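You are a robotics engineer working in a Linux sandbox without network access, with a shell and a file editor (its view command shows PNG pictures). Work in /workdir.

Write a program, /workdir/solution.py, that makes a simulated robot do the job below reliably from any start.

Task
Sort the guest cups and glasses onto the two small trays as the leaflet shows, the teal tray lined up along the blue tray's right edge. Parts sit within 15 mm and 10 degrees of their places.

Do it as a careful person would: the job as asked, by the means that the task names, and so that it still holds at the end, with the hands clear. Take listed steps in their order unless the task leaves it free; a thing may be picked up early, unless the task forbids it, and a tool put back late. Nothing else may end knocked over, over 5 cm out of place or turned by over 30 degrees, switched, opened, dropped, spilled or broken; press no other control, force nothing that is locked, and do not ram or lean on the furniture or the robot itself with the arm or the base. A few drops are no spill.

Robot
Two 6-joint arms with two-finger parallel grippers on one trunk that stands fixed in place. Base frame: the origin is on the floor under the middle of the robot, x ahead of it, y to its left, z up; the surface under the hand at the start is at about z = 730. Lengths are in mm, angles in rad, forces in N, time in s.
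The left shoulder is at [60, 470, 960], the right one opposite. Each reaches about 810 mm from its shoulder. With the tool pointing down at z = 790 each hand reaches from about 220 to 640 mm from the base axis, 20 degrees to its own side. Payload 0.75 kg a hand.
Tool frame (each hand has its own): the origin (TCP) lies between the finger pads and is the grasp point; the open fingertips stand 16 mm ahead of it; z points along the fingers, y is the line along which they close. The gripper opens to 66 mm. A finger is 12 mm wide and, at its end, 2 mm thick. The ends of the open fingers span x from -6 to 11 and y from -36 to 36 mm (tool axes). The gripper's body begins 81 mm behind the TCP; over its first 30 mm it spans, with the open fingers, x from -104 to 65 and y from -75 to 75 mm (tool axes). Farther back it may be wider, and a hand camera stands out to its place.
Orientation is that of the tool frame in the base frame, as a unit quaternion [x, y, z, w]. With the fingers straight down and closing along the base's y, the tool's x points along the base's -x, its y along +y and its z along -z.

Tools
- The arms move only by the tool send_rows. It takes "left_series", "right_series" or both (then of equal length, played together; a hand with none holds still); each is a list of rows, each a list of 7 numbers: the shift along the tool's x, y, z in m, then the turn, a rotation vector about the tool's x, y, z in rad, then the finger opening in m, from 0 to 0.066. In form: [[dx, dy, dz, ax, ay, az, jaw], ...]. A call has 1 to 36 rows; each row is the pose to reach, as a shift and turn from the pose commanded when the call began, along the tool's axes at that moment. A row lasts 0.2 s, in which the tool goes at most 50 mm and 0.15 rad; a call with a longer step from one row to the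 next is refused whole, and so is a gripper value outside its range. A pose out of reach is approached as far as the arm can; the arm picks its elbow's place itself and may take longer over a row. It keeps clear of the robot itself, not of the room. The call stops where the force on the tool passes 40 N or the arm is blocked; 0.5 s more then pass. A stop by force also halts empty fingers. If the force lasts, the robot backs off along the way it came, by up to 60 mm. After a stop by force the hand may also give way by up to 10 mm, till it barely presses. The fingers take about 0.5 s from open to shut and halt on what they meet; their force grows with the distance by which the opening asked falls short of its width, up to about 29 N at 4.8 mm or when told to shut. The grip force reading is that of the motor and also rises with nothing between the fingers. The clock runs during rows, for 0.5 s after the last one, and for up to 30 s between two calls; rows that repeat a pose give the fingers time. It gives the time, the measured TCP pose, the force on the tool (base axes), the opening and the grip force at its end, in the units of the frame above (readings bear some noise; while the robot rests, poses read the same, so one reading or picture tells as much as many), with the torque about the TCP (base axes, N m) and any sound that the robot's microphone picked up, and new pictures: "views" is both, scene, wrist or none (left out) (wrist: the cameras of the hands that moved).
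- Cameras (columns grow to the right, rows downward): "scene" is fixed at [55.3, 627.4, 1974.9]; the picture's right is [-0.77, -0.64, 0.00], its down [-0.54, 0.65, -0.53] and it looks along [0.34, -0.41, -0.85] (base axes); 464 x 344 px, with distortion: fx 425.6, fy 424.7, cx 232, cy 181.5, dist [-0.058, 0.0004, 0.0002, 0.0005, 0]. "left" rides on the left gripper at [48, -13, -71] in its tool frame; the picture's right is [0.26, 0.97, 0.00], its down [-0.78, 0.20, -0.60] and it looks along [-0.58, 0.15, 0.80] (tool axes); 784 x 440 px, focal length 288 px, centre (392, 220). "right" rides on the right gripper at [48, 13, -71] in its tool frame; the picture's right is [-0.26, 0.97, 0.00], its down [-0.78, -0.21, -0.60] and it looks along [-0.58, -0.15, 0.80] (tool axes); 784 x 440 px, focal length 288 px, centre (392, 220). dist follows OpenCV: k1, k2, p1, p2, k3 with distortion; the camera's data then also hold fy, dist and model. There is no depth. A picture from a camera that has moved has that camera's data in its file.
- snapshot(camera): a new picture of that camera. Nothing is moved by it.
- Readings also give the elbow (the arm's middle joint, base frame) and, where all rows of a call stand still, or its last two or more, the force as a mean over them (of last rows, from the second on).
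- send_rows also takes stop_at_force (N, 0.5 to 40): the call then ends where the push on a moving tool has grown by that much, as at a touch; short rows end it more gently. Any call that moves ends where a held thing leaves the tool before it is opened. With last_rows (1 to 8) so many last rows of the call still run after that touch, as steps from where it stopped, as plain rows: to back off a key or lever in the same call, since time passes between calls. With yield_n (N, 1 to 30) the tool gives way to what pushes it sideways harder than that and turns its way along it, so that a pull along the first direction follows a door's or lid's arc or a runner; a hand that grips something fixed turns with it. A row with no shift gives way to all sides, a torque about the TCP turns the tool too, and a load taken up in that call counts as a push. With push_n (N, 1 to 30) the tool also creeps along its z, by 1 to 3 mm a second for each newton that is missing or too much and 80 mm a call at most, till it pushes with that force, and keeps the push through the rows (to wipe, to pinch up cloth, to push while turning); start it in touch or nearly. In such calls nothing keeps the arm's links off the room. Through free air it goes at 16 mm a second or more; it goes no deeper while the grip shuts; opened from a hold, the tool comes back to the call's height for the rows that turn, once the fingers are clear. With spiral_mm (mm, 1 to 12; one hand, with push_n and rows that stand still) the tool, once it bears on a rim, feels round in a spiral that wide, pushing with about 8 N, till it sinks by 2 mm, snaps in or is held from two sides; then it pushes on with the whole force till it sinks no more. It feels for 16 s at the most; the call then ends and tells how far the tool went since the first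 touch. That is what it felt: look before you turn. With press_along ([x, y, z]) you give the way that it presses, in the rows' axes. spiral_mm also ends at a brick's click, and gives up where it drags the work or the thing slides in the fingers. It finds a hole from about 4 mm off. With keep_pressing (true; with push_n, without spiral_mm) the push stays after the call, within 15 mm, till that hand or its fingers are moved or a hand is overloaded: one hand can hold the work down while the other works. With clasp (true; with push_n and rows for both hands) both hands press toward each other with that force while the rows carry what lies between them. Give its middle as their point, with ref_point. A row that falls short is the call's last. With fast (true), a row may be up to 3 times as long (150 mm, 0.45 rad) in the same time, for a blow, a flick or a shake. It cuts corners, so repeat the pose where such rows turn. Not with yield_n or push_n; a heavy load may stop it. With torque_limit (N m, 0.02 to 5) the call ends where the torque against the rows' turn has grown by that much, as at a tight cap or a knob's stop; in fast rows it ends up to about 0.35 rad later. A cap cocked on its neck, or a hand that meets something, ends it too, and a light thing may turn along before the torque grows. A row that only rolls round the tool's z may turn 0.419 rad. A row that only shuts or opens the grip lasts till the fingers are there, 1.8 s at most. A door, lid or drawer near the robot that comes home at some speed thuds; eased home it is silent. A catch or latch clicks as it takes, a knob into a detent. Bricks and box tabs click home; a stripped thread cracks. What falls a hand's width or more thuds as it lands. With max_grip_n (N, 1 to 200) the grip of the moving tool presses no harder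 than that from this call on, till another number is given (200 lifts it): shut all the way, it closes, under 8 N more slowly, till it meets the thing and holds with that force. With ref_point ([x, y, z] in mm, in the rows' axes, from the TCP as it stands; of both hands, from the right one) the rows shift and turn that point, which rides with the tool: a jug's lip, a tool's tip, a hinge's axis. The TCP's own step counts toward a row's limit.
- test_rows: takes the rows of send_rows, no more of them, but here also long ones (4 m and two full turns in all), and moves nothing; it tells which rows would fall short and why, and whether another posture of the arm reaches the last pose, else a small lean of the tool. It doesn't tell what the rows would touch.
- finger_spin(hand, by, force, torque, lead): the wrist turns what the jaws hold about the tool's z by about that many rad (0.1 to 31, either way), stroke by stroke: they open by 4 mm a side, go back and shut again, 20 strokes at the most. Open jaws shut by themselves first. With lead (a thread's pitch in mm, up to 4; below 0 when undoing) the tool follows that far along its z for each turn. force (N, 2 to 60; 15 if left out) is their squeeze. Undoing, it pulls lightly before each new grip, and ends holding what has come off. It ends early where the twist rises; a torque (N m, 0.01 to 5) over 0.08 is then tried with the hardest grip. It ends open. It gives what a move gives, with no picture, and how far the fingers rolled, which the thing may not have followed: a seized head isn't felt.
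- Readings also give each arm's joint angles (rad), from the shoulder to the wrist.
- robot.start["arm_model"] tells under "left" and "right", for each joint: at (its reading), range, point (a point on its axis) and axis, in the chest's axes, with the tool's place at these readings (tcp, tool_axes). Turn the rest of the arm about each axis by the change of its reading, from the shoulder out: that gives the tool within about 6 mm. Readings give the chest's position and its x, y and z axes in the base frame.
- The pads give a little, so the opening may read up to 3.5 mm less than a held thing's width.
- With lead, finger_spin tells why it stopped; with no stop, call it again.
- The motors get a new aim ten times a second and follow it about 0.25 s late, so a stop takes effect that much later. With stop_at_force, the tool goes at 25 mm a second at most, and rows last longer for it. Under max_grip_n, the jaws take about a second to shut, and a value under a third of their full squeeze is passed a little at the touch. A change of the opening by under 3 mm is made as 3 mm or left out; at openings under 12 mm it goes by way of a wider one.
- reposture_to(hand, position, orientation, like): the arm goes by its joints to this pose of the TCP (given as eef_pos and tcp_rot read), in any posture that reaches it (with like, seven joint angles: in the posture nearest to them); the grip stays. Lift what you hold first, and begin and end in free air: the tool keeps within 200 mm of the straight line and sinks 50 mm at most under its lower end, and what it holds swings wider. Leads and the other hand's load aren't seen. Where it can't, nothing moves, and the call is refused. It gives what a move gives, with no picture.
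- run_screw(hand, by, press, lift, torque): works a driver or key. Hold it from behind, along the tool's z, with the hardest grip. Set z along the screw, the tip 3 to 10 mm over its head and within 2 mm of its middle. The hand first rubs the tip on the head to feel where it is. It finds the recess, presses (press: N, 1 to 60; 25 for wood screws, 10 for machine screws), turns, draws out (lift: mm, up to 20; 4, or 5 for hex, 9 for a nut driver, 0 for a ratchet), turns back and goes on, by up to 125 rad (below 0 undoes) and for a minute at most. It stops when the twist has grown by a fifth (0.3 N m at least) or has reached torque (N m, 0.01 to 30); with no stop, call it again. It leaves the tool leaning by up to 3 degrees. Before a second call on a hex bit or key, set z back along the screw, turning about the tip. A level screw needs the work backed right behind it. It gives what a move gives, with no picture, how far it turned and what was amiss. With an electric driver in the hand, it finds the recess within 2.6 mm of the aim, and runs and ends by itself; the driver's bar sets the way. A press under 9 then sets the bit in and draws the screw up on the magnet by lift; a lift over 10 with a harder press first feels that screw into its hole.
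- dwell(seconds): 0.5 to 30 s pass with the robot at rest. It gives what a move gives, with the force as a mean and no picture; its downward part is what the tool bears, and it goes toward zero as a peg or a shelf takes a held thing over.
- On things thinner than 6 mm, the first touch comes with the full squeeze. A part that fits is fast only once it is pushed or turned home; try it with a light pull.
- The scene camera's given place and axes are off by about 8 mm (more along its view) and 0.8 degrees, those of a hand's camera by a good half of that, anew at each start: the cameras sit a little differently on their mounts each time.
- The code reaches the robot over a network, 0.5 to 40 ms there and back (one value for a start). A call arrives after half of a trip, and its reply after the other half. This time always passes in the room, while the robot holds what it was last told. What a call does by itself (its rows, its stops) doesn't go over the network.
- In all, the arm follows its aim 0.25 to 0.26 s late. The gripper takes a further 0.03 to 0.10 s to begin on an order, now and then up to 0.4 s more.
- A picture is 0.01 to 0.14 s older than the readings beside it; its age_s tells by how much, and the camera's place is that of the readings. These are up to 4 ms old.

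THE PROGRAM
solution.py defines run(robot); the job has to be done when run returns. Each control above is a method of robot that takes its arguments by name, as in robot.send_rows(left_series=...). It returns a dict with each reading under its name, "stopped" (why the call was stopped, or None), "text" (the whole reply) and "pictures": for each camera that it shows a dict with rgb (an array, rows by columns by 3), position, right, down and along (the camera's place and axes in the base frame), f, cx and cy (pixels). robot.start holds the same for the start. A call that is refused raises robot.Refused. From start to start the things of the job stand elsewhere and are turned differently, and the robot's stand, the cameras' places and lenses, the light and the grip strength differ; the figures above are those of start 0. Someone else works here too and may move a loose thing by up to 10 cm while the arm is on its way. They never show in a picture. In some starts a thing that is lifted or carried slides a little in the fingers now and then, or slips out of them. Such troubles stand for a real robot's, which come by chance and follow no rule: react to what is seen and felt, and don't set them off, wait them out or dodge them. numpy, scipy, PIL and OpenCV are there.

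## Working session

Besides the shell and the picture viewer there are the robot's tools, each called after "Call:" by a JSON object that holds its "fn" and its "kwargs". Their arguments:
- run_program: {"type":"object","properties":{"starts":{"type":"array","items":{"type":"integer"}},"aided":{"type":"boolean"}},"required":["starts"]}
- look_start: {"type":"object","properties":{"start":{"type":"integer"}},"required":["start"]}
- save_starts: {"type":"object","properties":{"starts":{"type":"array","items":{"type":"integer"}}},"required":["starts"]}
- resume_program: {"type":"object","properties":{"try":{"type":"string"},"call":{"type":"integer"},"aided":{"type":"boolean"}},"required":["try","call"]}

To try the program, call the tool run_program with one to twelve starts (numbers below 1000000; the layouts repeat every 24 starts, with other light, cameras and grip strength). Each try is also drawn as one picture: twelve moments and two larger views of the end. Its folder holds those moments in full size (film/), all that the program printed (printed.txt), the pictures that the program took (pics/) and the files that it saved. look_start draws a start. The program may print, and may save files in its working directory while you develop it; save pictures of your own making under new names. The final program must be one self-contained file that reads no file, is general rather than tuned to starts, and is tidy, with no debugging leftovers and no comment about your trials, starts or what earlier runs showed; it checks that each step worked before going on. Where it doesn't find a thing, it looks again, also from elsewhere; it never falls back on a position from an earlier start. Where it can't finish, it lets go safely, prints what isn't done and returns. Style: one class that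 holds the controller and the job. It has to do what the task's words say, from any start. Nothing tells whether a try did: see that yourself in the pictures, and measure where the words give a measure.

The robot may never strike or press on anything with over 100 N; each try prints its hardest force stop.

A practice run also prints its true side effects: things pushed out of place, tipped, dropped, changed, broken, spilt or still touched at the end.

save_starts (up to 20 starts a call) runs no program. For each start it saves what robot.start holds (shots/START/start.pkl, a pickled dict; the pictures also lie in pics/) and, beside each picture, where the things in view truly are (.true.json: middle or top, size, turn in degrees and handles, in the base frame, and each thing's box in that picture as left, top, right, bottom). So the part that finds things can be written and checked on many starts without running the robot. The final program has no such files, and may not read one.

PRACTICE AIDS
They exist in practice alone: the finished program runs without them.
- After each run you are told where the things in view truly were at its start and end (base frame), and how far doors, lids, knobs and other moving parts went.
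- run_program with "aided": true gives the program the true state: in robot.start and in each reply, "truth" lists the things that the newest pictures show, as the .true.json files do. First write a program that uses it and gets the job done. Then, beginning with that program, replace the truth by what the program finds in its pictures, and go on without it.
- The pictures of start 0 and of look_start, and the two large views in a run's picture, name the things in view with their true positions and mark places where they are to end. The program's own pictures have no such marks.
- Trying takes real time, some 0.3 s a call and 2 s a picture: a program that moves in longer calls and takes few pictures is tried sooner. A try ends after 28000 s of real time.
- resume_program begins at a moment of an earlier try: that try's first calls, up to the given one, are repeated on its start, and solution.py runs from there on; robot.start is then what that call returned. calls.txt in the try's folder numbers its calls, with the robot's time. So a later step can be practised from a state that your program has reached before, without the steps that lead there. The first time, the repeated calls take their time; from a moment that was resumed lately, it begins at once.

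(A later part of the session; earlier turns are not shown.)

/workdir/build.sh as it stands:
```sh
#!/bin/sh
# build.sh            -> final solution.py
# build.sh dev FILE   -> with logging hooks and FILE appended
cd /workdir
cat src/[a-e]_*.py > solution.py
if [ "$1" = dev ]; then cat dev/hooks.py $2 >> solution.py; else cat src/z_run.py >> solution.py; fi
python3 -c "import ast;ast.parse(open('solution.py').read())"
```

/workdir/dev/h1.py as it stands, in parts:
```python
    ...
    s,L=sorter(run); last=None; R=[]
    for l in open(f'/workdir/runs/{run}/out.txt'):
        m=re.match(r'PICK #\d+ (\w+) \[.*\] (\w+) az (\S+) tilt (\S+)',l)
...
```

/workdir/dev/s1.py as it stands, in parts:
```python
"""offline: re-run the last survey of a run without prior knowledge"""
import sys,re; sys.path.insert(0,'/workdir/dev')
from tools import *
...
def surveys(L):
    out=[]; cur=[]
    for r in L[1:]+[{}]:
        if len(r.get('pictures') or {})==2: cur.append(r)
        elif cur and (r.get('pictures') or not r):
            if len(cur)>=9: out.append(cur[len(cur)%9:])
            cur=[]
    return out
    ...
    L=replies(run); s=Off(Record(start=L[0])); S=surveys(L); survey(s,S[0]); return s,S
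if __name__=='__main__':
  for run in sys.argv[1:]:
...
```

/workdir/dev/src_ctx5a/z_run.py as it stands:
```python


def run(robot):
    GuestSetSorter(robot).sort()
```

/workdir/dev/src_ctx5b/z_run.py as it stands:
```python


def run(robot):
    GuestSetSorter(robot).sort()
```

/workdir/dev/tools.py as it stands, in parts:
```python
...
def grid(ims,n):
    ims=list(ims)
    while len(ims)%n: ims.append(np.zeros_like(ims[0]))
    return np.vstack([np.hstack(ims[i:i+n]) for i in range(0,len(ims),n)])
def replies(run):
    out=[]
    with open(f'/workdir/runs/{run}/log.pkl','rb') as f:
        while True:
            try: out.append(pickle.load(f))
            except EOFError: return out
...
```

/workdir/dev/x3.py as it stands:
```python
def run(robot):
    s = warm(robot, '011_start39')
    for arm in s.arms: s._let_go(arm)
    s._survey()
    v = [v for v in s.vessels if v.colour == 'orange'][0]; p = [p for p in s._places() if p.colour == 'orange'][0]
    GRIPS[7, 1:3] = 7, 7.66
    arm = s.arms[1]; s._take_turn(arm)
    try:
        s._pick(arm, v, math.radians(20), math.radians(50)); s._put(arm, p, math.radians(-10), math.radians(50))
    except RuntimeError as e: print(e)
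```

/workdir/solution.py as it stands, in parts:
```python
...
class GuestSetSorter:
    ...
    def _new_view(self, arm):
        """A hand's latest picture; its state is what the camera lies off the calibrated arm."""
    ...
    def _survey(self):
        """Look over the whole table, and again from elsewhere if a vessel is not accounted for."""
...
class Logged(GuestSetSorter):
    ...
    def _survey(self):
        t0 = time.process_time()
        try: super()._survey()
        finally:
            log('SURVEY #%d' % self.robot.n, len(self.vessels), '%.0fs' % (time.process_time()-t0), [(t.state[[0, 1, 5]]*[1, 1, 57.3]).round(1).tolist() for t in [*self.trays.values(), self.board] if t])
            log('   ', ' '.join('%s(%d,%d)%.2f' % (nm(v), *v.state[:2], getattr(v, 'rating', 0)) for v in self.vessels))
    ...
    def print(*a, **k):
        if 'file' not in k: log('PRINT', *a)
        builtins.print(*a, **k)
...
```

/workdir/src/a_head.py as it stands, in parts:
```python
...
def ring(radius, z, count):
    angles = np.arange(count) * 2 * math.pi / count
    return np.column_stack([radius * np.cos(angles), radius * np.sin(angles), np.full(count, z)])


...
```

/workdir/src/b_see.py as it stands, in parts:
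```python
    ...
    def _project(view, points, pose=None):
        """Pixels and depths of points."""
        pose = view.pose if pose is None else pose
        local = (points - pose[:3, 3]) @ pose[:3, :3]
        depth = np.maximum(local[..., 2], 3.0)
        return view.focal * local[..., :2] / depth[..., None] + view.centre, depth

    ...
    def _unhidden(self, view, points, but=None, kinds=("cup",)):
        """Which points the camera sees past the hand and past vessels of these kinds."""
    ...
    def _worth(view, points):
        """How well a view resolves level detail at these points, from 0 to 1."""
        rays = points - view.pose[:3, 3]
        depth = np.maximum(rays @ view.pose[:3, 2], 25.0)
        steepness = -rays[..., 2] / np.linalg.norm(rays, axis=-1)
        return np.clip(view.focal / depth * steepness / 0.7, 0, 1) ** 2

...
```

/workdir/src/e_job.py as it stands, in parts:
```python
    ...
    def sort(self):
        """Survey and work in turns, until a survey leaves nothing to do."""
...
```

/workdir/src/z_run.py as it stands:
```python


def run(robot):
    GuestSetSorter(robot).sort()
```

View /workdir/v/a.png

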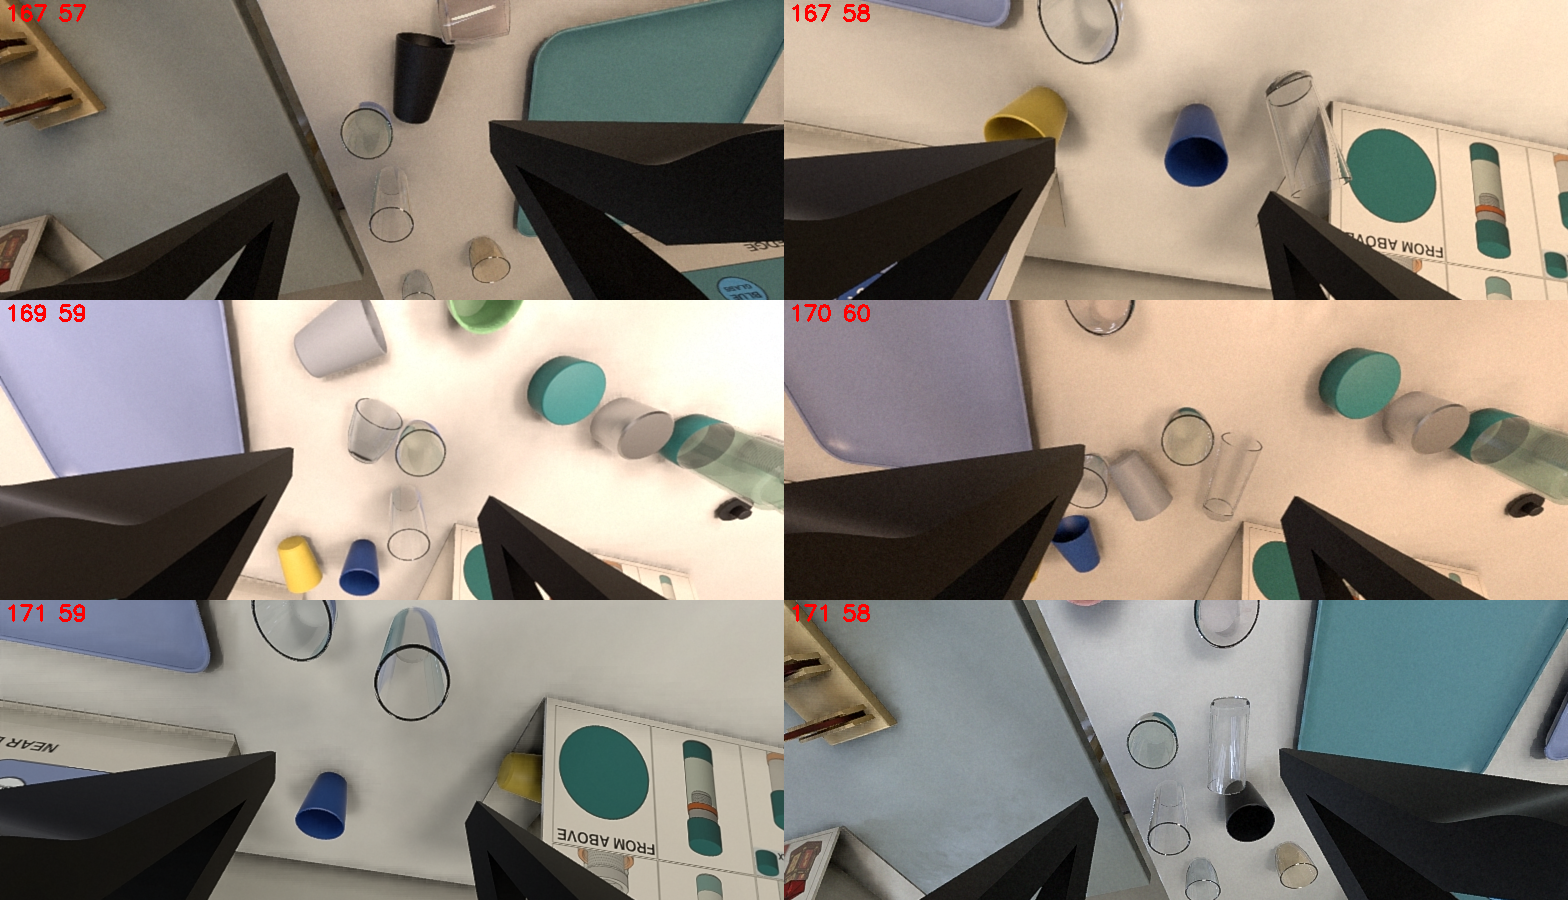

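```bash
cd /workdir && export OMP_NUM_THREADS=1; cat dev/s1.py | head -30; grep -n "^SURVEY" runs/016_start124/out.txt runs/018_start162/out.txt runs/011_start39/out.txt runs/019_start165/out.txt | cut -c1-70; cat > dev/f2.py <<'P'
"""cache of surveys with fallen vessels -> /tmp/fall/NAME.pkl (sorter state + views)"""
import sys,os,re; sys.path.insert(0,'/workdir/dev'); sys.path.insert(0,'/workdir')
from tools import *
import solution as S, time
Record=S.Record
np.set_printoptions(suppress=True,linewidth=200)
class Off(S.GuestSetSorter):
    def _tour(s,st):
        vs=[]
        for r in s.feed.pop(0):
            s.reply=r; vs+=[s._new_view(a) for a in s.arms]
        s.views+=vs; return vs
def load(run,end):
    L=replies(run); s=Off(Record(start=L[0])); s.views=[]; s.feed=[L[3:12]]; s._survey()
    s.views=[]; s.feed=[L[end-17:end-8],L[end-8:end+1]]; s._survey()
    return s
CASES={'167':('020_start167',71),'169':('020_start169',73),'170':('020_start170',74),'171':('020_start171',72),'141':('017_start141',295),'162':('018_start162',292),'124':('016_start124',None),'39':('011_start39',None)}
def cached(k):
    s=Off.__new__(Off); s.__dict__=pickle.load(open(f'/tmp/fall/{k}.pkl','rb')); return s
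if __name__=='__main__':
    os.makedirs('/tmp/fall',exist_ok=True)
    for k in sys.argv[1:]:
        run,end=CASES[k]
        end=[int(re.search(r'#(\d+)',l)[1]) for l in open(f'/workdir/runs/{run}/out.txt') if l.startswith('SURVEY')][-1]
        s=load(run,end); s.robot=None; s.reply={k:v for k,v in s.reply.items() if k!='pictures'}
        pickle.dump(s.__dict__,open(f'/tmp/fall/{k}.pkl','wb')); print(k,end,len(s.vessels),len(s.views))
P
./build.sh; nproc; for k in 167 169 170 171 141 162 124 39; do python3 dev/f2.py $k 2>&1 | tail -n 1 & done; wait
```

```text
"""offline: re-run the last survey of a run without prior knowledge"""
import sys,re; sys.path.insert(0,'/workdir/dev')
from tools import *
exec(''.join(open('/workdir/src/'+f).read() for f in ('a_head.py','b_see.py','c_plan.py','d_move.py','e_job.py')))
np.set_printoptions(suppress=True,linewidth=200,precision=2)
def nm(t): return (t.colour or '?')[:4] + t.kind[0].upper()
class Off(GuestSetSorter):
    def _tour(s,stations):
        views=[]
        for r in s.feed[:len(stations)]:
            s.reply=r; views+=[s._new_view(a) for a in s.arms]
        s.feed=s.feed[len(stations):]; s.views+=views
        if not views: raise StopIteration
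        return views
def surveys(L):
    out=[]; cur=[]
    for r in L[1:]+[{}]:
        if len(r.get('pictures') or {})==2: cur.append(r)
        elif cur and (r.get('pictures') or not r):
            if len(cur)>=9: out.append(cur[len(cur)%9:])
            cur=[]
    return out
def survey(s,feed):
    s.feed=feed; s.views=[]
    try: s._survey()
    except StopIteration: pass
def load(run):
    L=replies(run); s=Off(Record(start=L[0])); S=surveys(L); survey(s,S[0]); return s,S
if __name__=='__main__':
  for run in sys.argv[1:]:
runs/016_start124/out.txt:1:SURVEY #11 16 9s [[514.1, 188.0, -4.0], [4
runs/016_start124/out.txt:339:SURVEY #197 16 4s [[512.6, 187.8, -4.2],
runs/016_start124/out.txt:476:SURVEY #284 15 22s [[513.0, 187.7, -4.0]
runs/018_start162/out.txt:1:SURVEY #11 16 10s [[560.8, 192.9, 4.5], [5
runs/018_start162/out.txt:301:SURVEY #187 15 21s [[559.6, 193.1, 4.6],
runs/018_start162/out.txt:474:SURVEY #292 15 23s [[559.2, 194.6, 4.6],
runs/011_start39/out.txt:1:SURVEY #11 16 9s [[518.1, 120.0, -1.0], [52
runs/011_start39/out.txt:155:SURVEY #112 15 25s [[519.4, 118.8, -1.1],
runs/011_start39/out.txt:426:SURVEY #267 15 26s [[520.4, 119.4, -1.0],
runs/019_start165/out.txt:1:SURVEY #11 16 10s [[507.8, 140.9, 1.4], [4
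runs/019_start165/out.txt:56:SURVEY #65 15 20s [[508.2, 141.0, 1.3], [
runs/019_start165/out.txt:111:SURVEY #118 14 34s [[508.6, 141.2, 1.3],
runs/019_start165/out.txt:167:SURVEY #173 14 37s [[508.7, 141.1, 1.3],
1
39 267 15 36
124 284 15 36
171 72 13 36
170 74 12 36
169 73 12 36
167 71 12 36
```

```bash
cd /workdir && export OMP_NUM_THREADS=1; free -g | head -2; sed -i "s/'39':('011_start39',None)}/'39':('011_start39',None),'165':('019_start165',None)}/" dev/f2.py; python3 dev/f2.py 141 162 165; du -sh /tmp/fall runs; df -h /tmp | tail -n 1
cat > dev/f3.py <<'P'
from f2 import *
# crops of fallen things in the best views
T={'167':[('cup',442,384),('cup',480,-378),('dimpled',436,-321),('tall',644,505)],'169':[('cup',444,346),('cup',744,329),('tall',540,-555),('dimpled',524,393)],
'170':[('cup',594,385),('cup',715,322),('tall',563,489),('dimpled',766,-462)],'171':[('cup',438,379),('cup',704,568),('tall',545,-361)],
'141':[('tall',621,458),('dimpled',493,399),('dimpled',502,291)],'162':[('tall',335,-85)],'124':[('tall',690,-404)],'165':[('cup',329,233),('dimpled',310,150)]}
if __name__=='__main__':
  ims=[]
  for k in ('170','141','162'):
    s=cached(k)
    for kind,x,y in T[k][2*(k=='170'):]:
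        P=np.array([x,y,755.]); vs=[v for v in s.views if s._unhidden(v,P+S.ring(25,0,8)).all()]
        vs.sort(key=lambda v:-s._worth(v,P)-.01*v.focal/s._project(v,P)[1]); print(k,kind,len(vs),[round(float(s._worth(v,P)),2) for v in vs])
        for v in vs[:7]:
            c,d=s._project(v,P); z=200/(130*v.focal/d); M=np.float32([[z,0,100-z*c[0]],[0,z,100-z*c[1]]])
            ims.append(cv2.warpAffine(v.rgb[...,::-1],M,(200,200),flags=cv2.INTER_CUBIC))
        ims+=[0*ims[0]]*(-len(ims)%7)
  cv2.imwrite('/workdir/v/a.png',grid(ims,7))
P
cd dev && python3 f3.py
```

```text
               total        used        free      shared  buff/cache   available
Mem:               3           0           1           0           2           3
141 295 13 36
162 292 15 36
165 173 14 36
3.0G	/tmp/fall
18G	runs
/dev/vda        252G   23G   60G  28% /
170 tall 8 [1.0, 0.89, 0.59, 0.49, 0.37, 0.35, 0.3, 0.25]
170 dimpled 14 [1.0, 0.73, 0.67, 0.55, 0.33, 0.29, 0.22, 0.15, 0.15, 0.13, 0.13, 0.11, 0.05, 0.04]
141 tall 8 [1.0, 1.0, 0.78, 0.67, 0.46, 0.3, 0.28, 0.23]
141 dimpled 10 [1.0, 1.0, 1.0, 0.96, 0.94, 0.91, 0.62, 0.55, 0.54, 0.53]
141 dimpled 7 [1.0, 1.0, 1.0, 1.0, 0.88, 0.87, 0.61]
162 tall 3 [1.0, 1.0, 1.0][ WARN:0@2.196] global loadsave.cpp:1063 imwrite_ Unsupported depth image for selected encoder is fallbacked to CV_8U.
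```

View /workdir/v/a.png

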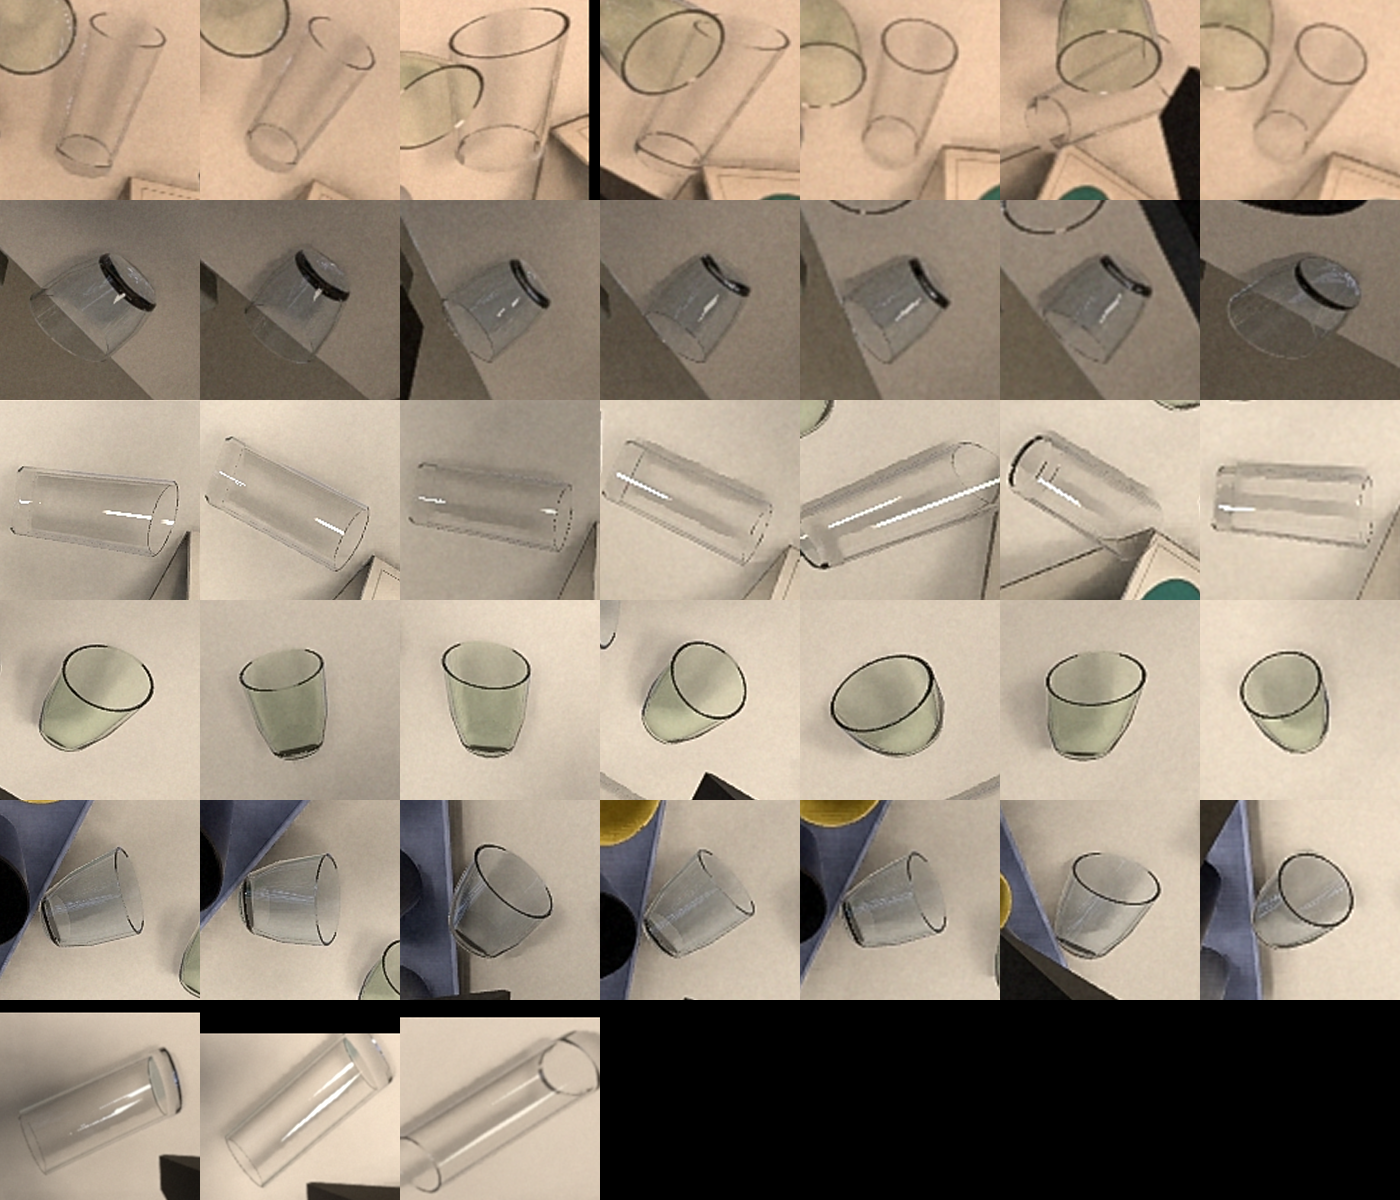

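```bash
cd /workdir && cat build.sh && wc -l src/* solution.py
```

```text
#!/bin/sh
# build.sh            -> final solution.py
# build.sh dev FILE   -> with logging hooks and FILE appended
cd /workdir
cat src/[a-e]_*.py > solution.py
if [ "$1" = dev ]; then cat dev/hooks.py $2 >> solution.py; else cat src/z_run.py >> solution.py; fi
python3 -c "import ast;ast.parse(open('solution.py').read())"
   278 src/a_head.py
   439 src/b_see.py
   173 src/c_plan.py
   119 src/d_move.py
   314 src/e_job.py
     4 src/z_run.py
  1327 solution.py
  2654 total
```

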